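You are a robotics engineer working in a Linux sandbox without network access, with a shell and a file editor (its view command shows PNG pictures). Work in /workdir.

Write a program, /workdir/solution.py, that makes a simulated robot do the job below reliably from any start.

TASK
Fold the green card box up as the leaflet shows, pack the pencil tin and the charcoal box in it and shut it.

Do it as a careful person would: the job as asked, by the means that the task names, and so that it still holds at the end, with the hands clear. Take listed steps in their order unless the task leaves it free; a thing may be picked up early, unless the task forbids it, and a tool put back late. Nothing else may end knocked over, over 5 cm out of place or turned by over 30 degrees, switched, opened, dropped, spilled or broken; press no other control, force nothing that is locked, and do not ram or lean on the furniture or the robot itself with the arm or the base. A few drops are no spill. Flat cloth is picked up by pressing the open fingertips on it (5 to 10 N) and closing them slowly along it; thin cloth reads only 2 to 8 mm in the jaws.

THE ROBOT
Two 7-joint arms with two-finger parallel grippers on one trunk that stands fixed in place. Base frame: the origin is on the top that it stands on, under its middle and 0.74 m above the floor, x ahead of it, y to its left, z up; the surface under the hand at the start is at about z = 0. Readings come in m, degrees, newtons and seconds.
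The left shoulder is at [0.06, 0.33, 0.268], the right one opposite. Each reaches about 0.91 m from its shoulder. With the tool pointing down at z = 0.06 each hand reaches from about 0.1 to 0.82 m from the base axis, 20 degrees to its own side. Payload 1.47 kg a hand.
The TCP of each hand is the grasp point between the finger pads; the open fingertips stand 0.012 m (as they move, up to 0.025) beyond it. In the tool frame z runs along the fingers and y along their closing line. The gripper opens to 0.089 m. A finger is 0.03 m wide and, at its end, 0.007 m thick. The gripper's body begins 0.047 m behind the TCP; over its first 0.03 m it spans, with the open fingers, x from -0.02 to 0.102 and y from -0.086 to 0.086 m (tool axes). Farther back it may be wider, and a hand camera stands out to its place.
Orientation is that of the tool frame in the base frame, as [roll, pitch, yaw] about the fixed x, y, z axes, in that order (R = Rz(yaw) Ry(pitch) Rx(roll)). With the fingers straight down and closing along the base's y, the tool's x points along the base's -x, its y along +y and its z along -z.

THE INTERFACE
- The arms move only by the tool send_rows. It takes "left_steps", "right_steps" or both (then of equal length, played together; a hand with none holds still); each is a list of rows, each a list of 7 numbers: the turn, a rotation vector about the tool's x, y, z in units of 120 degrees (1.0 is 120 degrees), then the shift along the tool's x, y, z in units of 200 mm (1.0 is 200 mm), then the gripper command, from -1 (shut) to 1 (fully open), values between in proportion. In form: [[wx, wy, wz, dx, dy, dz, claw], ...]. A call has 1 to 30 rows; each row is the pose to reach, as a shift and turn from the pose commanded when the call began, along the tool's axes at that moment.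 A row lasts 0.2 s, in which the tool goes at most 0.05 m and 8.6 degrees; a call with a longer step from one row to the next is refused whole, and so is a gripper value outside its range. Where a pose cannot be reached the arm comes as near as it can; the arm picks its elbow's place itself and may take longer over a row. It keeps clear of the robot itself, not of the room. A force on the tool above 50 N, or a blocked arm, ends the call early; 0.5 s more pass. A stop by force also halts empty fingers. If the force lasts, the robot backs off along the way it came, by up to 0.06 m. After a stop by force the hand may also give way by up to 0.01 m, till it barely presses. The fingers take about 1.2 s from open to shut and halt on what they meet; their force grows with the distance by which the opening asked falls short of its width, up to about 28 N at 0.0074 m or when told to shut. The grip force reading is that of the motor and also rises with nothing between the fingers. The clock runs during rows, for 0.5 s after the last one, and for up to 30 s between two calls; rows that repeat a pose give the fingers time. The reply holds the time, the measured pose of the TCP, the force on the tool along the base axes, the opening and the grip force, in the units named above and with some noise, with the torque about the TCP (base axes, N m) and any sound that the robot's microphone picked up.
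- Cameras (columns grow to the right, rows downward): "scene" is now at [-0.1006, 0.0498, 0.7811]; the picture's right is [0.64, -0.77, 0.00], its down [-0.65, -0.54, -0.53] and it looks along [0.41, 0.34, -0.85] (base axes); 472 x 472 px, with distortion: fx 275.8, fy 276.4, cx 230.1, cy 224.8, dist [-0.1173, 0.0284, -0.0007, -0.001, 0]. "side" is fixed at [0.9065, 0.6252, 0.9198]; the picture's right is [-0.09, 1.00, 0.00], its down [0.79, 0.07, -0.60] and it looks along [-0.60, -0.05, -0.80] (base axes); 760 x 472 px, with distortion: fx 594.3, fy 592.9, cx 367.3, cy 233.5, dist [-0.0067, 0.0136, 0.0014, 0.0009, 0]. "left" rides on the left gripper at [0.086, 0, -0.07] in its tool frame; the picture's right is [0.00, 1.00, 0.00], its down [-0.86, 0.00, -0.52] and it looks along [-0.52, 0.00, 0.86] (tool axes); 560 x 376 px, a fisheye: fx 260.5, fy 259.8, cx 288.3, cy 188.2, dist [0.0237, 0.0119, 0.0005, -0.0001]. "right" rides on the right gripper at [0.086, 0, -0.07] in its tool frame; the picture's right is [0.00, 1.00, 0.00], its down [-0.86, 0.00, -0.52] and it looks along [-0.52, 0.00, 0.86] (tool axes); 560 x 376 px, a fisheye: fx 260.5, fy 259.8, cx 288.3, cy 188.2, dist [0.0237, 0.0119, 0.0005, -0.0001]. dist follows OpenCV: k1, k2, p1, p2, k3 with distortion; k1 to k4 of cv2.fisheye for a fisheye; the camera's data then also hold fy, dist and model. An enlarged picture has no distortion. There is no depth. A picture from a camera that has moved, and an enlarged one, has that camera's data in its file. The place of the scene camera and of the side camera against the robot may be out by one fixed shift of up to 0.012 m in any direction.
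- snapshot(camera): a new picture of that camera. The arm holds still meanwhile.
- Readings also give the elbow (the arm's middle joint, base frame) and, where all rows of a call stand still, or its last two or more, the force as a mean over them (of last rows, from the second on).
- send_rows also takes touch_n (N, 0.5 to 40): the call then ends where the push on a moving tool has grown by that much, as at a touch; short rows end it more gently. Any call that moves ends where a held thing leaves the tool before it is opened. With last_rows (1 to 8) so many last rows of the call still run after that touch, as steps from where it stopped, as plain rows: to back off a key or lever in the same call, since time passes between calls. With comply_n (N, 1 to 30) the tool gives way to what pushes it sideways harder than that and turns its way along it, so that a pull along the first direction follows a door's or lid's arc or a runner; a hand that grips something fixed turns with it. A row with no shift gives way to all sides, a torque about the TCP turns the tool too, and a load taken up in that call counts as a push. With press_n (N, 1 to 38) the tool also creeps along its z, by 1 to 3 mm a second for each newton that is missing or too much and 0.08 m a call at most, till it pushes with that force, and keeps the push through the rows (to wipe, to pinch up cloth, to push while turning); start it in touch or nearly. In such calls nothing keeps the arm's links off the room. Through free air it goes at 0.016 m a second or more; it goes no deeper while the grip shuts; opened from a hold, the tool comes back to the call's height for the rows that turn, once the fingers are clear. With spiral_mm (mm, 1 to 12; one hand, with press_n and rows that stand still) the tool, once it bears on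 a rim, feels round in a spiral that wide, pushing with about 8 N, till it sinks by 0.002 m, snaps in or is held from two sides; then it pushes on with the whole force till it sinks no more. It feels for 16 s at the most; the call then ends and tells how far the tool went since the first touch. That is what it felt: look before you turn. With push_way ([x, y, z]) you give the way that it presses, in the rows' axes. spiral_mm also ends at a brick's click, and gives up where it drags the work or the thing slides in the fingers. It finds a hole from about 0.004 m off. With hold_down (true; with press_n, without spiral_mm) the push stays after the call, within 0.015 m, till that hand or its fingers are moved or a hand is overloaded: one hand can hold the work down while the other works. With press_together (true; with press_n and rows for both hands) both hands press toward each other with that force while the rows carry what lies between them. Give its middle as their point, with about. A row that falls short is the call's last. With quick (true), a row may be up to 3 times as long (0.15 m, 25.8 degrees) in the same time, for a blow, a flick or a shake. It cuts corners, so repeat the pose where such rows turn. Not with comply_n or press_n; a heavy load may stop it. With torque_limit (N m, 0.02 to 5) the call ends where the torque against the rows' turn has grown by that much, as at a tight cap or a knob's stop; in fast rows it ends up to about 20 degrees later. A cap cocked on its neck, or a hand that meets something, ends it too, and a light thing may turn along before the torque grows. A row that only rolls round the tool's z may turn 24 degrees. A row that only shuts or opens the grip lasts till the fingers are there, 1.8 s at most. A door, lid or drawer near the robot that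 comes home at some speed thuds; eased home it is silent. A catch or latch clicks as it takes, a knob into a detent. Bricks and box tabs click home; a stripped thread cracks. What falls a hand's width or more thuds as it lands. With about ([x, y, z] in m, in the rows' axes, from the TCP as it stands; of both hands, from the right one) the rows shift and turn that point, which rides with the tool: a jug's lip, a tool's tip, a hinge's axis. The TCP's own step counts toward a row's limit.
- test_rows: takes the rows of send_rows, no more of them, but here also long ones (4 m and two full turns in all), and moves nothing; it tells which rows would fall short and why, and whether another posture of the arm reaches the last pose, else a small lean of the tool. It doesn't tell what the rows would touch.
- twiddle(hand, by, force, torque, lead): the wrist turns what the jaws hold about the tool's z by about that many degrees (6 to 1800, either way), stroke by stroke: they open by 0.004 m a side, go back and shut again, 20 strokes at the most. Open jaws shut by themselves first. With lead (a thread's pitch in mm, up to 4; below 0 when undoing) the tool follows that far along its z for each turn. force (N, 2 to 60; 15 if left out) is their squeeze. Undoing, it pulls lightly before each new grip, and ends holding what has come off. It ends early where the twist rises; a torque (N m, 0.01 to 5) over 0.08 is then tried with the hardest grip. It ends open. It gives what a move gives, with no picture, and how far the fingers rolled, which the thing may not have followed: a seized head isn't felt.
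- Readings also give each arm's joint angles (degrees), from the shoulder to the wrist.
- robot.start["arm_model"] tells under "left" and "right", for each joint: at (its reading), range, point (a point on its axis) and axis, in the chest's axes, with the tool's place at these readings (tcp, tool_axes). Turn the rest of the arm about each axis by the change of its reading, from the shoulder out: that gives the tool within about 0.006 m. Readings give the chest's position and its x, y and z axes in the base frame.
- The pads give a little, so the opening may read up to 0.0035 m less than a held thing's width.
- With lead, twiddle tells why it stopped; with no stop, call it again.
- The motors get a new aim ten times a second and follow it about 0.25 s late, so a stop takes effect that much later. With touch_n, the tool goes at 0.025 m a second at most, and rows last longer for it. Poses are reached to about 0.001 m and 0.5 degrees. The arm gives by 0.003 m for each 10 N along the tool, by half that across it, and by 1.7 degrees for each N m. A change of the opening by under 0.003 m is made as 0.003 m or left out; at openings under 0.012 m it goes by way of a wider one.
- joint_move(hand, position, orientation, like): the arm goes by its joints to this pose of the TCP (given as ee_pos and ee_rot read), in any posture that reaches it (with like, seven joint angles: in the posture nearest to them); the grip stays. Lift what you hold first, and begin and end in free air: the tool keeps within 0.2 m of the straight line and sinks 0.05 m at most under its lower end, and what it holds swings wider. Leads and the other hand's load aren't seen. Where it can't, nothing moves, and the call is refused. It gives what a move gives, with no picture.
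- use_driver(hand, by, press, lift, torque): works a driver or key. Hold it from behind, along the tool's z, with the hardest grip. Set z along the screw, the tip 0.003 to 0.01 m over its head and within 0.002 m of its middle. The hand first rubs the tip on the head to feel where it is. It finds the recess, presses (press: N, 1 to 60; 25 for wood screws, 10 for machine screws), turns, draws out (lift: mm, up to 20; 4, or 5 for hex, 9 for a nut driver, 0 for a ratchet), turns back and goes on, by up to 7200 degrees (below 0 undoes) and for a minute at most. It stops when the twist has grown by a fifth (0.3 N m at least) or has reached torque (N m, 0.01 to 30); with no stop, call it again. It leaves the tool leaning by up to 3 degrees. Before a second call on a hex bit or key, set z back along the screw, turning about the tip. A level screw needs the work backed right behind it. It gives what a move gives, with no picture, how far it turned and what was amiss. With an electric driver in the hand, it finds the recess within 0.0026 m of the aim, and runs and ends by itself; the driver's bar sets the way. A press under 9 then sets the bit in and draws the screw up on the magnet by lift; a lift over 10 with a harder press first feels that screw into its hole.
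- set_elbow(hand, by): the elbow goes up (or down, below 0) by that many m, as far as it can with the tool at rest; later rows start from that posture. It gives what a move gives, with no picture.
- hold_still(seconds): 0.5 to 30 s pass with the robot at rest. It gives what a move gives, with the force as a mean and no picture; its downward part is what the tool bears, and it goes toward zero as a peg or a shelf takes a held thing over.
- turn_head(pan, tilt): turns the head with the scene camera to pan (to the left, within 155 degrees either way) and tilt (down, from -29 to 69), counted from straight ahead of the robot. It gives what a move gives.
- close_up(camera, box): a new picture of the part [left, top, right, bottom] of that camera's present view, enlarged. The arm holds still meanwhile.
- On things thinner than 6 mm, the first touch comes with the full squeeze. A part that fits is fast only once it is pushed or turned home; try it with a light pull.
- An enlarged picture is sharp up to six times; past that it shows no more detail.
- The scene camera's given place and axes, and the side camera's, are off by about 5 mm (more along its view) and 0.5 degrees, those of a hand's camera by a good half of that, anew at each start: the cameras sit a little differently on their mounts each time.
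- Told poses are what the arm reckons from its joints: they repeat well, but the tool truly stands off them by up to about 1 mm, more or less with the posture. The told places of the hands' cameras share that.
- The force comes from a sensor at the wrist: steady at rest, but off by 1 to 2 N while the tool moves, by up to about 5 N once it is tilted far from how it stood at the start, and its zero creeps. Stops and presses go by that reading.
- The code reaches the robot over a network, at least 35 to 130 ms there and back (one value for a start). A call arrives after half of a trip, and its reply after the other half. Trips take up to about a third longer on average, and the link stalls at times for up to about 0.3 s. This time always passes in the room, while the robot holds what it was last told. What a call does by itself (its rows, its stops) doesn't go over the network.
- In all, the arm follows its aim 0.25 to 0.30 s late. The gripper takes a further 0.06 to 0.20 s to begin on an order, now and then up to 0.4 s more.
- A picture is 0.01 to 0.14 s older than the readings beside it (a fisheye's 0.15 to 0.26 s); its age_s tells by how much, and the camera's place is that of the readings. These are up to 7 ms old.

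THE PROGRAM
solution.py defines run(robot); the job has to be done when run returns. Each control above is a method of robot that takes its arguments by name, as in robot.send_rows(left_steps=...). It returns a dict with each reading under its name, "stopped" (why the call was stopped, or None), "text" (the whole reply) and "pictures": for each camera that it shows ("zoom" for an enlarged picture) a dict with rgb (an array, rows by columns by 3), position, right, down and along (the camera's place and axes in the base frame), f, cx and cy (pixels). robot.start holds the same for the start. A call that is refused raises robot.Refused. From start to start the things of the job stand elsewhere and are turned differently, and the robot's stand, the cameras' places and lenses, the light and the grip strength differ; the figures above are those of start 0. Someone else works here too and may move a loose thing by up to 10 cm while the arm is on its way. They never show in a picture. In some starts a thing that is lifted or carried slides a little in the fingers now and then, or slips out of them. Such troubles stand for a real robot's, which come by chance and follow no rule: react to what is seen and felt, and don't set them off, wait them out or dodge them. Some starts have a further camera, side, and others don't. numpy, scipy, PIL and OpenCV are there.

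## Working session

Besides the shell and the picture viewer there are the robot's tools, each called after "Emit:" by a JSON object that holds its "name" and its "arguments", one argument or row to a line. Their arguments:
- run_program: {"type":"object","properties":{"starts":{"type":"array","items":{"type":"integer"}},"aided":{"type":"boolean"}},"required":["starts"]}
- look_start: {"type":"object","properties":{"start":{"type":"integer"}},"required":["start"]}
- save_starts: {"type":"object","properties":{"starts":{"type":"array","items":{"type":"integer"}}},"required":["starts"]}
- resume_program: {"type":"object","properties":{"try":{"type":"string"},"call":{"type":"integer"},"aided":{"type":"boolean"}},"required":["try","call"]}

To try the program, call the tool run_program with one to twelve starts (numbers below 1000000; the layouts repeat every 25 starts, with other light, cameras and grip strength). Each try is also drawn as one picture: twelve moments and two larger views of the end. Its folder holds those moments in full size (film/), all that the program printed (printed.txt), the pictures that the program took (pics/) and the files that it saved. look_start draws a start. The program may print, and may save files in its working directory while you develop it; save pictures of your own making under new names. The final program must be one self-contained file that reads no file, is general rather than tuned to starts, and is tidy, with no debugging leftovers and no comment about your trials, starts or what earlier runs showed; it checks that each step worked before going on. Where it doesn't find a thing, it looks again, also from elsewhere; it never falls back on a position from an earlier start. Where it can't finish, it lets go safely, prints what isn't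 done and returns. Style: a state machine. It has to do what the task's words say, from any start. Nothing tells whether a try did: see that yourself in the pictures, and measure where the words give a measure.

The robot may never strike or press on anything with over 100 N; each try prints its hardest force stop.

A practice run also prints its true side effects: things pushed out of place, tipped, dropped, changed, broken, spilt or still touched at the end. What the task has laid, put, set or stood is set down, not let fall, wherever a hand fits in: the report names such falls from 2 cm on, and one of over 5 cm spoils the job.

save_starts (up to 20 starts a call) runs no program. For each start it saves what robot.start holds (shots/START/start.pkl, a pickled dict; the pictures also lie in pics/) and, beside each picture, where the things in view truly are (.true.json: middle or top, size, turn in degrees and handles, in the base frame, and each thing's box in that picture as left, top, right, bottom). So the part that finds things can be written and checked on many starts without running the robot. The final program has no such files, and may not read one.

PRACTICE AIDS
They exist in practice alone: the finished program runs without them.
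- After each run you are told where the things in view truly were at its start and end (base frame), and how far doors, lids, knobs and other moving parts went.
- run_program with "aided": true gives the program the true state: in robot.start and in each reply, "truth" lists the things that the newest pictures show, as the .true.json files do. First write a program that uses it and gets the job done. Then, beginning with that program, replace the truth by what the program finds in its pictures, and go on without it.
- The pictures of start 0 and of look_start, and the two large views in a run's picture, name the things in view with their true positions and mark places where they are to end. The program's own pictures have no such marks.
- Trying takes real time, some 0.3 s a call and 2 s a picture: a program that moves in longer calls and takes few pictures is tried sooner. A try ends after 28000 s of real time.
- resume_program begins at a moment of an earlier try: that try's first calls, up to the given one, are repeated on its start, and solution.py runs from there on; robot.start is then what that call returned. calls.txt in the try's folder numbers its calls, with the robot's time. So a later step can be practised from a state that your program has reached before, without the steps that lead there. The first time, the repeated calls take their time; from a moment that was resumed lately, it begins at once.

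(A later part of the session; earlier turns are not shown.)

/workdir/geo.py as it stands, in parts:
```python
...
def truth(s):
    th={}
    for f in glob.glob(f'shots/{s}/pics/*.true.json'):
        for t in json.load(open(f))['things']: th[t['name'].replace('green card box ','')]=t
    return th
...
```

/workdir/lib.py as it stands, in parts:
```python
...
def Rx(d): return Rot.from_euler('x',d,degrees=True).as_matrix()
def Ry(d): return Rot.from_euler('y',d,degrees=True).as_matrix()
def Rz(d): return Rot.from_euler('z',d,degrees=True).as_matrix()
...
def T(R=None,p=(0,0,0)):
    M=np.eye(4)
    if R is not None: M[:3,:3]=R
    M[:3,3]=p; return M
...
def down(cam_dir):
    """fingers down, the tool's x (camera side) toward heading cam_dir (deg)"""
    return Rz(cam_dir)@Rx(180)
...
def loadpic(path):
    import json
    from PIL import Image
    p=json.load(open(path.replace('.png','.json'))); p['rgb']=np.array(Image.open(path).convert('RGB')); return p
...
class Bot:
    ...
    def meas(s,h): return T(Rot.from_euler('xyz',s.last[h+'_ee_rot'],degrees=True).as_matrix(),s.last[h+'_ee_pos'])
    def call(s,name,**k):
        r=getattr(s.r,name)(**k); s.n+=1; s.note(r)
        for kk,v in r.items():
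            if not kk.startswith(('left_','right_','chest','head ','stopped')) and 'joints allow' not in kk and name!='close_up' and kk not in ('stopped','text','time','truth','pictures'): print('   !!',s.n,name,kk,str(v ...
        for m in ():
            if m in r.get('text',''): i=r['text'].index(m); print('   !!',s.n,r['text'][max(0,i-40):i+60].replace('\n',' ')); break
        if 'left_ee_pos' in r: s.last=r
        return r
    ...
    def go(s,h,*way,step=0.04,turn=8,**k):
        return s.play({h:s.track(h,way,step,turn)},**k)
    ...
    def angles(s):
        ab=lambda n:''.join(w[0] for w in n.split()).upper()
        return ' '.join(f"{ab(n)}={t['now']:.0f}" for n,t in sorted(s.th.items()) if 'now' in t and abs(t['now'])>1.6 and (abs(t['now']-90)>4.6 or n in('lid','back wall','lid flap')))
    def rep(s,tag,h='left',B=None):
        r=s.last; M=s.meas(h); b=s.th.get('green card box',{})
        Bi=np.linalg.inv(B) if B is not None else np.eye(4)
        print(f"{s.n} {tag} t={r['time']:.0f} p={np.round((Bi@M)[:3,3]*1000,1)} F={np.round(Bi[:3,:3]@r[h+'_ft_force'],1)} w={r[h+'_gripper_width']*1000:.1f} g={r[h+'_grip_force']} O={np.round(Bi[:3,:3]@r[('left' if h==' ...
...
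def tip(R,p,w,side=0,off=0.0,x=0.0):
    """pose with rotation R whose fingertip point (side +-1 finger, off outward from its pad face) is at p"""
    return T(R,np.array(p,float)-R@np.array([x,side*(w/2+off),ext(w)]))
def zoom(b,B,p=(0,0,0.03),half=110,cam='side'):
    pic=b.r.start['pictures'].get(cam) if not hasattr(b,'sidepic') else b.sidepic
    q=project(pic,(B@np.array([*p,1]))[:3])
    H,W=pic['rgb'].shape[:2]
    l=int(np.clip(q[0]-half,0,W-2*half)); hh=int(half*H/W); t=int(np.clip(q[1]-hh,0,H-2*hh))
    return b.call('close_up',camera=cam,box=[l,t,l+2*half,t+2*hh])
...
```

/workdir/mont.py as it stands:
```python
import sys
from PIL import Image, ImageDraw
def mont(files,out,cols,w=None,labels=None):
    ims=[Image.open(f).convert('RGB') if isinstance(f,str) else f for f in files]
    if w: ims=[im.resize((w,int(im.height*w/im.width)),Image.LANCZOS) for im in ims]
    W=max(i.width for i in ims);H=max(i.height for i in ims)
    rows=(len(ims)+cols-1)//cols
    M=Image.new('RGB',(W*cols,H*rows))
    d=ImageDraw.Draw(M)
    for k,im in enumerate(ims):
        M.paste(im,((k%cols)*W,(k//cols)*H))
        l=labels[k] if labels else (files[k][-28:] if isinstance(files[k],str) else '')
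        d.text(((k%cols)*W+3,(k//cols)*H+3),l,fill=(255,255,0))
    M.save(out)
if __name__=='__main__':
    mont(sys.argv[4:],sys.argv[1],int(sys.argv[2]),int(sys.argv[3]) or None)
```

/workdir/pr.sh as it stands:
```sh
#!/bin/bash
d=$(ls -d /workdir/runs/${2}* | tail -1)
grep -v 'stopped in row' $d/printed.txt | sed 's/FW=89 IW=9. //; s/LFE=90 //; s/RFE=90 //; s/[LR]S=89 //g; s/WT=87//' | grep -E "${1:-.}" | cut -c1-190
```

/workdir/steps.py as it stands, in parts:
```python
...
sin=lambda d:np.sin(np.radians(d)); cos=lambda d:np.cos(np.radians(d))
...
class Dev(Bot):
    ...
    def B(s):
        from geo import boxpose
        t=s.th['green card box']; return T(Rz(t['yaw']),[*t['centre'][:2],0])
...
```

View /workdir/shots/10/pics/000_side.png

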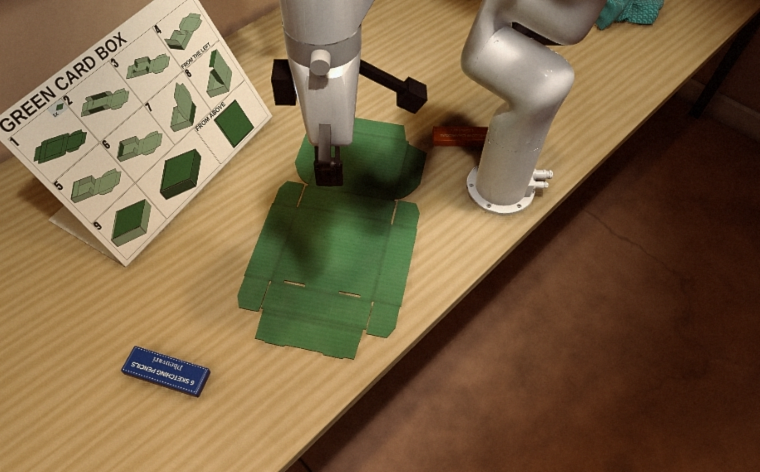

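```bash
cd /workdir && ls runs/051_start10/pics && ./pr.sh . 051 | tail -40 && cat runs/051_start10/solution.py && python3 mont.py /tmp/a.png 3 520 runs/051_start10/pics/*.png
```

```text
236_zoom.json
236_zoom.png
241_zoom.json
241_zoom.png
2 backstop t=407 p=[   0.4 -106.9   51.4] F=[0.2 0.3 0.2] w=0.0 g=22.9 O=[0 0 0] box=[384, 464, 2],165.0,0 | BW=45 LLW=92 L=14 LF=100 RLW=92 WT=86  
4 (60, 22, 0.08) t=409 p=[  0.5 142.6 140.2] F=[ 0.5  0.5 -0.7] w=0.0 g=22.5 O=[0 0 0] box=[384, 466, 2],165.0,0 | BW=63 LLW=92 L=16 LF=100 RLW=92 WT=86  
5 (78, 22, 0.075) t=411 p=[  1.1 103.9 142.7] F=[ 0.3  0.9 -0.5] w=0.0 g=22.5 O=[ 0 -1  0] box=[384, 467, 2],165.0,0 | BW=78 LBE=89 LLW=92 L=18 LF=100 RBE=89 RLW=92 WT=86  
6 (90, 22, 0.07) t=412 p=[  0.6  79.8 136.3] F=[ 0.5  1.1 -0.4] w=0.0 g=22.0 O=[ 0 -1  0] box=[385, 466, 2],165.0,0 | BW=88 LBE=89 LLW=92 L=20 LF=100 RBE=89 RLW=92 WT=86  
7 (90, 40, 0.064) t=414 p=[  0.5  64.  123.1] F=[0.2 1.8 0.2] w=0.0 g=22.8 O=[ 0 -1  0] box=[385, 467, 2],165.0,0 | BW=90 LBE=90 LLW=92 L=31 LF=100 RBE=90 RLW=92 WT=86  
8 (90, 55, 0.06) t=416 p=[  0.2  54.3 110.2] F=[0.4 0.6 1.8] w=0.0 g=22.3 O=[ 0 -2  0] box=[385, 467, 2],165.0,0 | BW=90 LBE=90 LLW=92 L=45 LF=100 RBE=90 RLW=92 WT=86  
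9 (90, 65, 0.06) t=417 p=[  0.4  47.8 102. ] F=[0.4 0.6 1.9] w=0.0 g=22.3 O=[ 0 -1  0] box=[385, 467, 2],165.0,0 | BW=90 LBE=90 LLW=92 L=56 LF=100 RBE=90 RLW=92 WT=86  
10 (90, 75, 0.062) t=419 p=[ 0.5 41.  92.5] F=[0.3 1.9 0.8] w=0.0 g=23.0 O=[ 0 -1  0] box=[385, 467, 2],165.0,0 | BW=90 LBE=90 LLW=92 L=68 LF=100 RBE=90 RLW=92 WT=86  
11 (90, 83, 0.064) t=420 p=[ 0.6 36.3 84.8] F=[0.9 1.  0.9] w=0.0 g=22.8 O=[ 1 -1  0] box=[385, 467, 2],165.0,0 | BW=90 LBE=90 LLW=92 L=77 LF=100 RBE=90 RLW=92 WT=86  
12 (90, 90, 0.066) t=422 p=[ 0.5 32.9 77. ] F=[0.1 0.9 0.9] w=0.0 g=22.6 O=[ 0 -1  0] box=[385, 467, 2],165.0,0 | BW=90 LBE=90 LLW=92 L=85 LF=100 RBE=90 RLW=91 WT=86  
13 (90, 95, 0.068) t=424 p=[ 0.2 30.  71.7] F=[1.1 1.2 2.2] w=0.0 g=22.5 O=[ 0 -1  0] box=[385, 467, 2],165.0,0 | BW=90 LBE=90 LLW=92 L=91 LF=100 RBE=90 RLW=91 WT=86  
CALL 14
15 dwelt t=427 p=[ 0.2 30.1 71.2] F=[0.5 0.5 1.7] w=0.0 g=23.6 O=[ 0 -1  0] box=[385, 466, 2],165.0,0 | BW=90 LBE=90 LLW=92 L=92 LF=100 RBE=90 RLW=91 WT=86  
16 released t=429 p=[  0.3  30.3 100.8] F=[ 0.3  0.5 -0.3] w=0.0 g=22.8 O=[0 0 0] box=[385, 466, 2],165.0,0 | BW=85 LBE=89 LLW=92 L=72 LF=100 RBE=89 RLW=91 WT=86  
17 after t=431 p=[  0.3  30.3 100.8] F=[ 0.6  0.7 -0.4] w=0.0 g=23.0 O=[0 0 0] box=[385, 466, 2],165.0,0 | BW=85 LBE=89 LLW=92 L=72 LF=100 RBE=89 RLW=91 WT=86  
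CALL 18
import sys; sys.path.insert(0,'/workdir')
from steps import *
def run(robot):
    b=Dev(robot); h='left'; b.sidepic=loadpic('/workdir/shots/10/pics/000_side.png'); B=b.B()
    G=lambda z,w:(B@tip(down(180),[0,-0.0782,z],0),w)
    b.go(h,G(0.03,0.035),None,G(0.08,0.035)); RL=Rx(45)@down(180); K=lambda y,z:(B@tip(RL,[0,y,z],0),0)
    b.go(h,K(-0.11,0.07),K(-0.11,0.035),K(-0.089,0.035)); b.chk(h); b.rep('backstop',h,B)
    R=Rz(-90)@Ry(-45)@down(90); h='right'
    def P(be,lam,d):
        ps=be+lam; n=np.array([0,sin(ps),-cos(ps)])*0.008
        return (B@tip(R,np.array([0,0.0815+0.0494*cos(be)+d*cos(ps),0.0015+0.0494*sin(be)+d*sin(ps)])+n,0),0)
    path=[(45,14,0.085),(60,22,0.08),(78,22,0.075),(90,22,0.07),(90,40,0.064),(90,55,0.06),(90,65,0.06),(90,75,0.062),(90,83,0.064),(90,90,0.066),(90,95,0.068)]
    b.go(h,P(*path[0]))
    for p,q in zip(path,path[1:]):
        b.go(h,*[P(*(np.array(p)+(np.array(q)-p)*s)) for s in (.25,.5,.75,1)],None,step=0.02); b.rep(f'{q}',h,B)
    zoom(b,B,p=(0,0,0.03),half=130); print('CALL',b.n)
    b.call('hold_still',seconds=3.0); b.rep('dwelt',h,B)
    b.go(h,T(p=[0,0,0.03])@b.cmd[h],None,step=0.01); b.rep('released',h,B); b.call('hold_still',seconds=2.0); b.rep('after',h,B); zoom(b,B,p=(0,0.0,0.03),half=130); print('CALL',b.n)
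```

View /tmp/a.png

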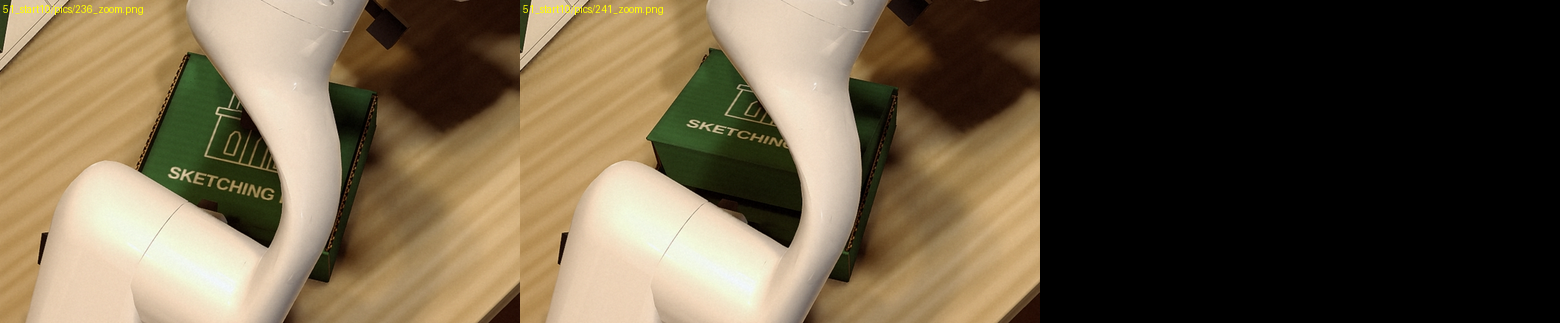

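```bash
cd /workdir
cat >> steps.py <<'E'
def shut2(b,B,F='left',K='right'):
    def face(y,z,tilt): return (B@tip(Rz(90)@Ry(-tilt)@down(180),[0,y,z],0,x=-0.015),0)
    b.go(F,face(-0.12,0.11,25),face(-0.11,0.04,25)); b.chk(F); b.go(F,face(-0.084,0.04,25),step=0.01); b.rep('backstop',F,B)
    R=Rz(-90)@Ry(-45)@down(90)
    def P(be,lam,d):
        ps=be+lam; n=np.array([0,sin(ps),-cos(ps)])*0.008
        return (B@tip(R,np.array([0,0.0815+0.0494*cos(be)+d*cos(ps),0.0015+0.0494*sin(be)+d*sin(ps)])+n,0),0)
    def along(*path):
        for p,q in zip(path,path[1:]):
            b.go(K,*[P(*(np.array(p)+(np.array(q)-p)*s)) for s in (.25,.5,.75,1)],None,step=0.02); b.rep(f'{q}',K,B)
    b.go(K,P(45,10,0.085))
    along((45,10,0.085),(60,22,0.08),(78,22,0.075),(90,22,0.07),(90,40,0.064),(90,55,0.06),(90,65,0.058),(90,73,0.058))
    b.go(F,face(-0.10,0.04,25),face(-0.10,0.058,10),None,step=0.01); b.rep('ready',F,B); print('CALL',b.n)
    for y in (-0.085,-0.076,-0.068): b.go(F,face(y,0.058,10),None,step=0.005); b.rep('push',F,B)
    zoom(b,B,p=(0,0,0.03),half=110)
    along((90,73,0.058),(90,78,0.059),(90,83,0.06),(90,88,0.061),(90,92,0.062))
    b.go(F,face(-0.10,0.06,10),None,step=0.01); b.rep('away',F,B)
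    along((90,92,0.062),(90,97,0.064),(90,102,0.066))
    b.call('hold_still',seconds=3.0); b.rep('dwelt',K,B); print('CALL',b.n)
    b.go(K,T(p=[0,0,0.05])@b.cmd[K],None,step=0.01); b.rep('released',K,B)
    for i in range(3): b.call('hold_still',seconds=5.0); b.rep('after',F,B)
    zoom(b,B,p=(0,0,0.03),half=110)
E
cat > solution.py <<'E'
import sys; sys.path.insert(0,'/workdir')
from steps import *
def run(robot):
    b=Dev(robot); h='left'; b.sidepic=loadpic('/workdir/shots/10/pics/000_side.png')
    shut2(b,b.B())
E
```

```text
(no output)
```

Emit:
{"name": "resume_program", "arguments": {
  "try": "053_start10",
  "call": 175,
  "aided": true
}}

```text
start 10: the program ran to its end; ended at 458 s after 28 calls; force stops 0; side effects: none; picture: runs/056_start10/film.png
truly, at the start (base frame, m): green card box middle [0.368, 0.472, 0.002], turned 168.0 degrees; pencil tin middle [0.614, 0.692, 0.009], turned -17.0 degrees; green card box inside top [0.368, 0.47, 0.003], turned 168.0 degrees; charcoal box middle [0.121, 0.204, 0.009], turned -1.0 degrees; green card box lid flap middle [0.303, 0.175, 0.002], turned to 0.0 degrees (shut 90.0, open 0.0); green card box left lid wing middle [0.422, 0.244, 0.002], turned to 0.0 degrees (shut 90.0, open 0.0); green card box front wall middle [0.391, 0.575, 0.002], turned to -0.0 degrees (shut 90.0, open 0.0); green card box wall top middle [0.397, 0.603, 0.002], turned to -0.0 degrees (shut 90.0, open 0.0); green card box right front ear middle [0.282, 0.6, 0.002], turned to -0.0 degrees (shut 90.0, open 0.0); green card box right side middle [0.259, 0.495, 0.002], turned to 0.0 degrees (shut 90.0, open 0.0); green card box inner wall middle [0.402, 0.629, 0.002], turned to 0.0 degrees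 (shut 90.0, open 0.0); green card box left front ear middle [0.499, 0.553, 0.002], turned to -0.0 degrees (shut 90.0, open 0.0); green card box left side middle [0.477, 0.448, 0.002], turned to 0.0 degrees (shut 90.0, open 0.0); green card box lid middle [0.324, 0.269, 0.002], turned to 0.0 degrees (shut 90.0, open 0.0); green card box back wall middle [0.345, 0.368, 0.002], turned to -0.0 degrees (shut 90.0, open 0.0); green card box leaflet middle [0.694, 0.276, 0.133], turned -121.0 degrees
truly, at the end (base frame, m): green card box middle [0.387, 0.475, 0.002], turned 165.0 degrees; pencil tin middle [0.614, 0.692, 0.009], turned -17.0 degrees; green card box inside top [0.387, 0.474, 0.003], turned 165.0 degrees; charcoal box middle [0.121, 0.204, 0.009], turned -1.0 degrees; green card box wall top middle [0.408, 0.551, 0.051], turned to 86.3 degrees (shut 90.0, open 0.0); green card box front wall middle [0.408, 0.554, 0.026], turned to 89.4 degrees (shut 90.0, open 0.0); green card box inner wall middle [0.407, 0.548, 0.027], turned to 92.9 degrees (shut 90.0, open 0.0); green card box lid flap middle [0.405, 0.543, 0.024], turned to 85.8 degrees (shut 90.0, open 0.0); green card box lid middle [0.386, 0.469, 0.047], turned to 94.0 degrees (shut 90.0, open 0.0); green card box right front ear middle [0.352, 0.566, 0.026], turned to 89.6 degrees (shut 90.0, open 0.0); green card box left front ear middle [0.463, 0.536, 0.026], turned to 89.6 degrees (shut 90.0, open 0.0); green card box back wall middle [0.366, 0.396, 0.026], turned to 88.4 degrees (shut 90.0, open 0.0); green card box right back ear middle [0.31, 0.415, 0.026], turned to 89.5 degrees (shut 90.0, open 0.0); green card box left back ear middle [0.424, 0.384, 0.026], turned to 89.5 degrees (shut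 90.0, open 0.0); green card box left lid wing middle [0.465, 0.451, 0.028], turned to 92.3 degrees (shut 90.0, open 0.0); green card box right lid wing middle [0.307, 0.493, 0.028], turned to 91.4 degrees (shut 90.0, open 0.0)
truly, parts that move: green card box lid flap turns from 90 (shut) to 0 (open) degrees: 0 at the start, 0 to 114.8 on the way, 85.8 at the end; green card box left lid wing turns from 90 (shut) to 0 (open) degrees: 0 at the start, 0 to 92.3 on the way, 92.3 at the end; green card box front wall turns from 90 (shut) to 0 (open) degrees: -0 at the start, -0 to 89.4 on the way, 89.4 at the end; green card box wall top turns from 90 (shut) to 0 (open) degrees: -0 at the start, -0 to 86.3 on the way, 86.3 at the end; green card box right front ear turns from 90 (shut) to 0 (open) degrees: -0 at the start, -0 to 89.6 on the way, 89.6 at the end; green card box right side turns from 90 (shut) to 0 (open) degrees: 0 at the start, 0 to 89.3 on the way, 89.3 at the end; green card box inner wall turns from 90 (shut) to 0 (open) degrees: 0 at the start, 0 to 92.9 on the way, 92.9 at the end; green card box left front ear turns from 90 (shut) to 0 (open) degrees: -0 at the start, -0 to 89.6 on the way, 89.6 at the end
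 BW=90 L=33 LF=58 
8 (90, 55, 0.06) t=415 p=[ -0.7  54.  109.6] F=[-0.1  1.5  1.2] w=0.0 g=22.4 O=[ 0 -1  0] box=[383, 466, 2],165.0,0 | BW=90 L=47 LF=58 
9 (90, 65, 0.058) t=417 p=[ -0.   49.5 101.2] F=[1.1 0.6 2.1] w=0.0 g=23.0 O=[ 0 -1  0] box=[383, 466, 2],165.0,0 | BW=90 L=57 LF=58 
10 (90, 73, 0.058) t=418 p=[-0.1 45.7 92.6] F=[1.  1.  1.3] w=0.0 g=21.9 O=[ 0 -1  0] box=[383, 466, 2],165.0,0 | BW=90 L=67 LF=58 
11 ready t=420 p=[  -0.3 -118.6   79.1] F=[ 0.   0.3 -0.2] w=0.0 g=20.7 O=[1 0 1] box=[384, 467, 2],165.0,0 | BW=90 L=66 LF=58 
CALL 11
12 push t=422 p=[  -0.7 -104.7   79.7] F=[ 0.7 -1.8  0.2] w=0.0 g=22.1 O=[1 2 3] box=[384, 467, 2],165.0,0 | BW=90 L=64 LF=66 
13 push t=423 p=[ -0.1 -95.3  78.7] F=[ 0.  -2.4  0.1] w=0.0 g=22.0 O=[1 4 5] box=[384, 468, 2],165.0,0 | BW=90 L=62 LF=83 
14 push t=424 p=[ -0.3 -87.8  78.5] F=[-0.2 -2.6  0. ] w=0.0 g=22.4 O=[1 5 6] box=[385, 469, 2],165.0,0 | BW=90 L=60 LF=95 
16 (90, 78, 0.059) t=426 p=[-1.2 43.1 94.9] F=[0.7 4.4 7.3] w=0.0 g=22.7 O=[ 0 -2  0] box=[385, 471, 2],165.0,0 | BW=90 L=63 LF=103 
17 (90, 83, 0.06) t=427 p=[-1.3 40.2 88.5] F=[0.6 3.3 6.1] w=0.0 g=22.6 O=[ 0 -2  0] box=[385, 471, 2],165.0,0 | BW=90 L=70 LF=112 
18 (90, 88, 0.061) t=429 p=[-1.2 38.4 84.8] F=[1.  6.2 8.1] w=0.0 g=22.5 O=[ 0 -4  0] box=[386, 472, 2],165.0,0 | BW=90 L=75 LF=115 
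19 (90, 92, 0.062) t=431 p=[-1.4 37.1 84.1] F=[ 1.5  9.5 12.1] w=0.0 g=22.3 O=[-1 -6  0] box=[386, 473, 2],165.0,0 | BW=90 L=75 LF=115 
20 away t=432 p=[   0.  -119.5   80.7] F=[-0.3 -0.1  0. ] w=0.0 g=20.7 O=[0 0 0] box=[386, 473, 2],165.0,0 | BW=88 L=91 LF=89 
21 (90, 97, 0.064) t=434 p=[-0.3 33.8 72.1] F=[0.5 1.5 3.7] w=0.0 g=22.7 O=[0 0 0] box=[387, 474, 2],165.0,0 | BW=89 L=92 LF=88 
22 (90, 102, 0.066) t=436 p=[-0.7 31.3 71.1] F=[0.9 3.8 7.7] w=0.0 g=22.9 O=[0 0 0] box=[387, 475, 2],165.0,0 | BW=91 L=92 LF=88 
23 dwelt t=439 p=[-0.7 31.  71.1] F=[0.7 2.5 7.3] w=0.0 g=22.3 O=[0 0 0] box=[387, 475, 2],165.0,0 | BW=91 L=92 LF=88 
CALL 23
24 released t=441 p=[ -0.5  32.6 112.2] F=[ 0.2  0.4 -0.5] w=0.0 g=22.2 O=[0 0 0] box=[387, 475, 2],165.0,0 | BW=88 L=94 LF=86 
25 after t=446 p=[  -0.1 -119.4   80.8] F=[-0.2  0.3 -0.1] w=0.0 g=21.1 O=[ 0  0 -1] box=[387, 475, 2],165.0,0 | BW=88 L=94 LF=86 
26 after t=452 p=[  -0.1 -119.4   80.8] F=[-0.1  0.2 -0.1] w=0.0 g=21.2 O=[ 0  0 -1] box=[387, 475, 2],165.0,0 | BW=88 L=94 LF=86 
27 after t=458 p=[  -0.1 -119.4   80.8] F=[-0.2  0.1  0. ] w=0.0 g=20.9 O=[ 0  0 -1] box=[387, 475, 2],165.0,0 | BW=88 L=94 LF=86
```

```bash
cd /workdir
python3 maps.py 0 1 2 4 5 6 7 8 9 10 11 12 && cp /tmp/a.png /tmp/m1.png && python3 maps.py 13 14 15 16 17 18 19 20 21 22 24 28 && cp /tmp/a.png /tmp/m2.png
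```

```text
(no output)
```

View /tmp/m1.png

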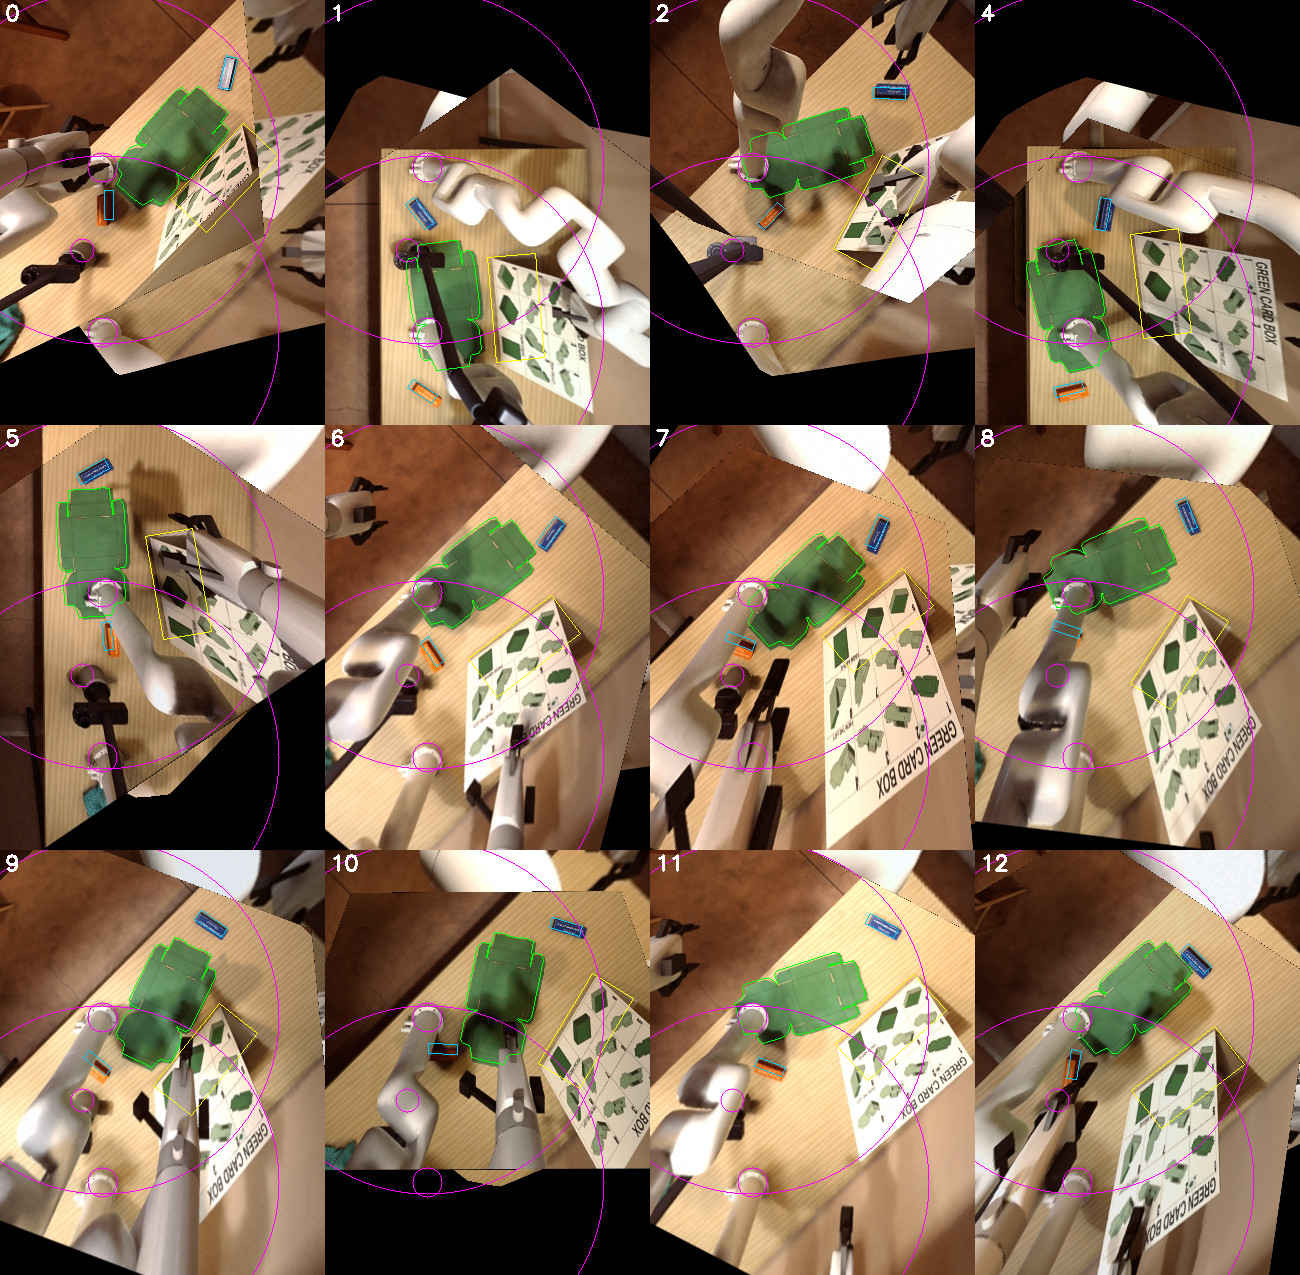

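View /tmp/m2.png

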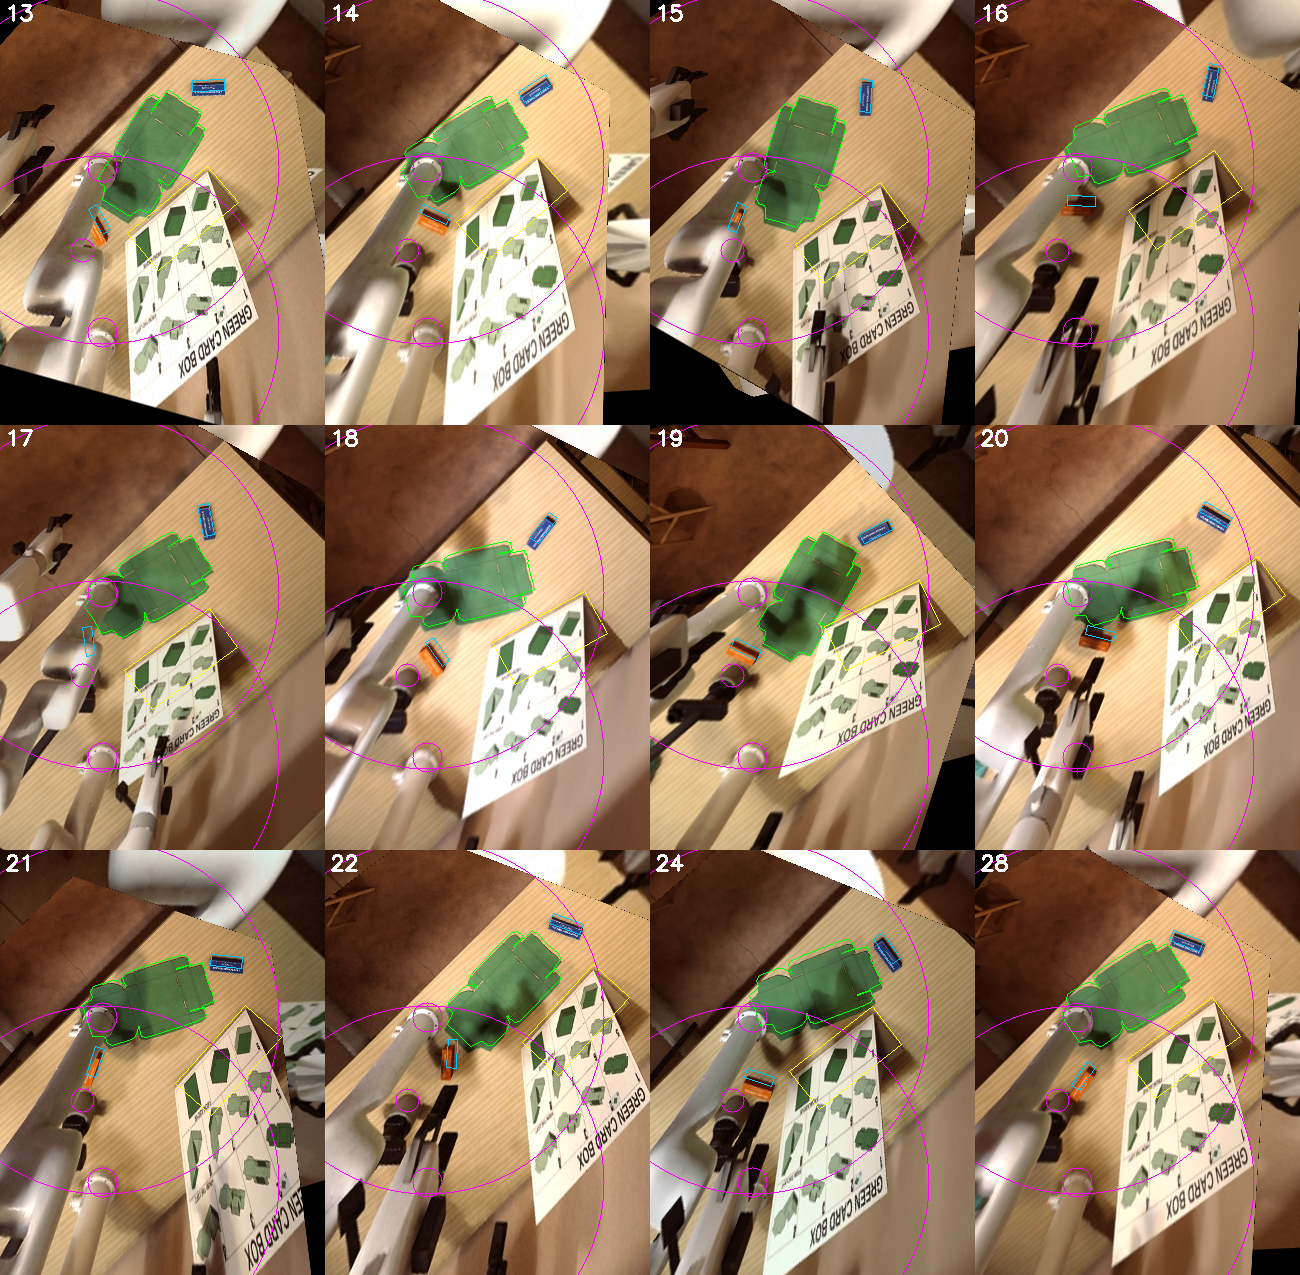

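```bash
cd /workdir && python3 -c "
import pickle,glob,numpy as np
from geo import truth
for s in sorted(int(p.split('/')[1]) for p in glob.glob('shots/*/start.pkl')):
    st=pickle.load(open(f'shots/{s}/start.pkl','rb')); th=truth(s)
    f=lambda v:','.join(str(int(round(x))) for x in v)
    L=th['leaflet']; b=th['green card box']
    print(s,'L',f(np.array(st['left_ee_pos'])*100),'|',f(st['left_ee_rot']),'| j',f(st['left_joint angles']),' R',f(np.array(st['right_ee_pos'])*100),'| j',f(st['right_joint angles']),'box',f(np.array(b['centre'][:2])*100),int(b['yaw']),'leaf',f(np.array(L['centre'][:2])*100),int(L['yaw']),'side' in st['pictures'],f(st['head pan, tilt']))
st=pickle.load(open('shots/10/start.pkl','rb'))
print({k:v for k,v in st.items() if k not in('pictures','text')})
"

```

```text
0 L 36,50,32 | 180,0,180 | j -49,-28,16,126,7,80,144  R 52,1,24 | j 20,21,21,89,-8,71,-138 box 38,46 139 leaf 55,29 -133 True 40,58
1 L 39,-5,29 | -180,0,-180 | j 35,5,15,101,-1,74,-130  R 7,-73,29 | j -89,-15,0,123,0,72,91 box 12,-15 -173 leaf 41,-23 -85 True -30,72
2 L 43,47,25 | 180,0,-180 | j -70,-21,44,127,15,69,146  R 39,5,32 | j 43,4,6,98,0,78,-131 box 34,40 107 leaf 57,15 -118 True 36,55
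4 L 45,-9,29 | 180,0,-180 | j 35,20,14,81,-5,80,-130  R 44,-46,27 | j -72,-20,46,123,16,72,148 box 1,-16 -167 leaf 40,-14 -83 True -35,68
5 L 7,73,30 | 180,0,180 | j -86,-15,-2,121,-1,75,92  R 46,0,27 | j 26,9,14,100,-2,71,-139 box 2,56 -177 leaf 36,36 -80 True 65,68
6 L 7,73,25 | 180,0,-180 | j -88,-14,-1,128,0,66,92  R 46,6,26 | j 40,17,6,91,-2,73,-134 box 30,45 127 leaf 45,12 -143 True 33,61
7 L 36,53,33 | 180,0,180 | j -49,-23,13,122,5,81,142  R 46,1,31 | j 29,10,12,91,-2,79,-138 box 32,38 133 leaf 56,22 -140 True 30,62
8 L 7,73,34 | -180,0,-180 | j -88,-15,-1,114,0,81,91  R 46,2,33 | j 30,11,12,87,-2,82,-138 box 25,46 113 leaf 47,9 -123 True 47,60
9 L 42,48,27 | 180,0,180 | j -47,-18,22,128,7,69,152  R 38,8,30 | j 48,8,4,95,-1,77,-128 box 34,45 154 leaf 47,16 -129 True 41,60
10 L 35,54,34 | 180,0,-180 | j -46,-24,8,121,3,82,142  R 46,3,26 | j 34,12,9,96,-2,72,-137 box 37,47 168 leaf 69,28 -121 True 54,51
11 L 7,73,33 | -180,0,-180 | j -86,-15,-2,116,-1,79,92  R 46,1,33 | j 30,9,12,90,-2,81,-139 box 32,42 108 leaf 61,29 -138 True 19,54
12 L 39,51,30 | -180,0,180 | j -54,-22,21,125,8,76,144  R 46,1,24 | j 30,10,11,103,-2,67,-138 box 33,45 132 leaf 50,9 -142 True 51,65
13 L 7,73,31 | 180,0,-180 | j -85,-15,-3,119,-1,76,92  R 46,0,24 | j 30,10,10,103,-2,67,-139 box 29,44 147 leaf 38,13 -140 True 35,59
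14 L 7,73,34 | -180,0,180 | j -86,-15,-2,114,-1,81,92  R 39,4,31 | j 42,3,6,101,0,76,-132 box 26,44 122 leaf 40,17 -139 True 37,56
15 L 7,73,27 | 180,0,-180 | j -86,-15,-2,126,-1,69,92  R 39,6,25 | j 45,7,6,105,-1,68,-129 box 27,42 163 leaf 46,7 -144 True 36,63
16 L 39,42,34 | 180,0,-180 | j -50,-29,26,122,12,85,152  R 32,5,23 | j 51,-3,5,119,0,64,-124 box 34,48 112 leaf 49,20 -145 True 52,59
17 L 7,73,26 | 180,0,180 | j -84,-15,-4,126,-1,68,92  R 39,4,29 | j 44,4,5,102,0,74,-131 box 30,39 122 leaf 38,6 -144 True 38,63
18 L 19,71,34 | 180,0,-180 | j -70,-15,-2,114,-1,81,109  R 46,1,33 | j 30,9,11,89,-2,82,-139 box 29,38 104 leaf 55,15 -151 True 40,61
19 L 35,54,34 | -180,0,180 | j -51,-24,12,121,5,83,139  R 46,2,33 | j 33,11,9,86,-2,83,-138 box 32,37 150 leaf 58,20 -154 True 41,62
20 L 38,52,32 | 180,0,180 | j -55,-22,20,122,7,78,142  R 46,8,25 | j 43,19,4,88,-1,73,-133 box 34,39 105 leaf 66,27 -144 True 34,56
21 L 7,73,34 | -180,0,-180 | j -86,-15,-2,114,-1,81,92  R 46,7,28 | j 40,17,6,87,-2,76,-134 box 31,42 108 leaf 56,16 -132 True 45,61
22 L 39,51,34 | -180,0,-180 | j -43,-21,12,119,4,82,147  R 46,4,26 | j 42,14,1,94,0,72,-137 box 41,49 136 leaf 65,32 -132 True 35,58
24 L 35,54,33 | 180,0,-180 | j -52,-24,13,123,6,81,139  R 46,2,31 | j 30,11,13,91,-2,79,-137 box 37,47 111 leaf 43,17 -142 True 37,61
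28 L 7,73,31 | -180,0,-180 | j -85,-15,-4,120,-1,76,92  R 38,8,34 | j 48,8,4,89,-1,83,-128 box 30,46 123 leaf 49,21 -144 True 31,62
{'stopped': None, 'time': 0.0, 'left_ee_pos': [0.3516, 0.5357, 0.3428], 'left_ee_rot': [180.0, 0.0, -180.0], 'left_ft_force': [0.0, 0.0, 0.0], 'left_torque': [0.0, 0.0, 0.0], 'left_gripper_width': 0.0887, 'left_grip_force': 0.0, 'left_joint angles': [-45.7, -23.8, 8.2, 121.1, 3.3, 82.5, 141.5], 'left_elbow': [0.016, 0.2741, 0.5568], 'right_ee_pos': [0.462, 0.0287, 0.2613], 'right_ee_rot': [180.0, 0.0, 180.0], 'right_ft_force': [0.0, 0.0, 0.0], 'right_torque': [0.0, 0.0, 0.0], 'right_gripper_width': 0.0887, 'right_grip_force': 0.0, 'right_joint angles': [33.9, 12.3, 8.8, 96.3, -2.0, 71.5, -136.9], 'right_elbow': [0.1498, -0.2598, 0.5431], 'chest position': [-0.0, -0.0001, 0.268], 'chest axes': [[1.0, -0.0002, 0.0], [0.0002, 1.0, 0.0], [0.0, 0.0, 1.0]], 'head pan, tilt': [53.8, 51.4], 'arm_model': {'left': {'at': [-45.68, -23.85, 8.25, 121.06, 3.34, 82.55, 141.47], 'range': [[-175.0, 175.0], [-116.0, 118.0], [-175.0, 175.0], [-3.0, 181.0], [-175.0, 175.0], [-95.0, 178.0], [-175.0, 175.0]], 'point': [[0.06, 0.33, 0.0], [0.06, 0.33, 0.0], [-0.0228, 0.2452, 0.268], [0.0158, 0.274, 0.289], [0.292, 0.4884, 0.3215], [0.292, 0.4884, 0.3215], [0.3515, 0.5358, 0.2246]], 'axis': [[0.0, 0.0, -1.0], [-0.7155, 0.6987, 0.0], [0.2825, 0.2893, -0.9146], [-0.6164, 0.7853, 0.058], [-0.7754, -0.6181, 0.1292], [-0.6233, 0.782, 0.0003], [-0.0002, -0.0006, 1.0]], 'slides': [False, False, False, False, False, False, False], 'tcp': [0.3515, 0.5359, 0.0748], 'tool_axes': [[-1.0, -0.0005, -0.0002], [-0.0005, 1.0, 0.0006], [0.0002, 0.0006, -1.0]]}, 'right': {'at': [33.9, 12.34, 8.8, 96.33, -2.0, 71.45, -136.87], 'range': [[-175.0, 175.0], [-116.0, 118.0], [-175.0, 175.0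], [-3.0, 181.0], [-175.0, 175.0], [-95.0, 178.0], [-175.0, 175.0]], 'point': [[0.06, -0.33, 0.0], [0.06, -0.33, 0.0], [0.112, -0.2951, 0.2863], [0.1496, -0.2601, 0.2752], [0.4064, -0.0233, 0.2398], [0.4064, -0.0233, 0.2398], [0.4619, 0.0287, 0.1429]], 'axis': [[0.0, 0.0, 1.0], [-0.5577, 0.83, 0.0], [0.1774, 0.1192, 0.9769], [-0.6752, 0.7369, 0.0327], [0.6921, 0.6482, -0.3176], [-0.6836, 0.7298, -0.0004], [0.0007, 0.0001, -1.0]], 'slides': [False, False, False, False, False, False, False], 'tcp': [0.462, 0.0287, -0.0069], 'tool_axes': [[-1.0, -0.0001, -0.0007], [-0.0001, 1.0, 0.0001], [0.0007, 0.0001, -1.0]]}}}
```

```bash
cd /workdir && cat > solution.py <<'E'
import sys; sys.path.insert(0,'/workdir')
from steps import *
def run(robot):
    b=Dev(robot); h='left'; t0=time.time(); print('wall',int(t0)%10000)
    for k in ('left','right'):
        P=b.cmd[k].copy(); P[2,3]=0.42; b.go(k,P)
    b.call('snapshot',camera='side'); B=b.B(); c=B[:3,3]
    pt=[0,-0.03,0] if c[1]>0 else [-0.11,-0.03,0]
    p=(B@[*pt,1])[:3]; head=np.degrees(np.arctan2(p[1]-0.33,p[0]-0.06))
    u=B[:3,:3]@([0,-1,0] if c[1]>0 else [-0.5,-0.866,0])
    b.call('joint_move',hand=h,position=[p[0],p[1],0.42],orientation=[180,0,head]); b.cmd[h]=b.meas(h)
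    sg=1
    for w,R,F,step in ((0,down(head),4,0.005),(0,down(head),10,0.005),(0,down(head),20,0.005),(0,down(head),10,0.002),(0,down(head),10,0.015),(0,Rz(head)@Ry(-20)@down(0),10,0.005),(0,Rz(head)@Rx(15)@down(0),10,0.005),(0,Rz(head)@Rx(15)@down(0),10,0.005),(0.06,down(head),10,0.005)):
        B=b.B(); p=(B@[*pt,1])[:3]
        b.go(h,(tip(R,p+[0,0,0.025],w),w)); b.chk(h); b.go(h,tip(R,p+[0,0,0.0],w),step=0.004,touch_n=2)
        b.go(h,*[None]*8,press_n=F); c0=b.B(); m0=b.meas(h)
        b.go(h,T(p=u*0.06*sg)@b.cmd[h],None,step=step,press_n=F); Fl=b.F(h); m1=b.meas(h)
        c1=b.B(); b.go(h,T(p=[0,0,0.02])@b.cmd[h],None); c2=b.B()
        print(w,F,step,'hand',np.round((m1-m0)[:2,3]*1000),'box',np.round((c1-c0)[:2,3]*1000),'lift',np.round((c2-c1)[:2,3]*1000),b.th['green card box']['yaw'],Fl,b.angles(),b.last['stopped'])
        if c[1]>0: sg=-sg
        elif F==20: break
    print('wall',int(time.time())%10000,b.last['time'])
E
```

```text
(no output)
```

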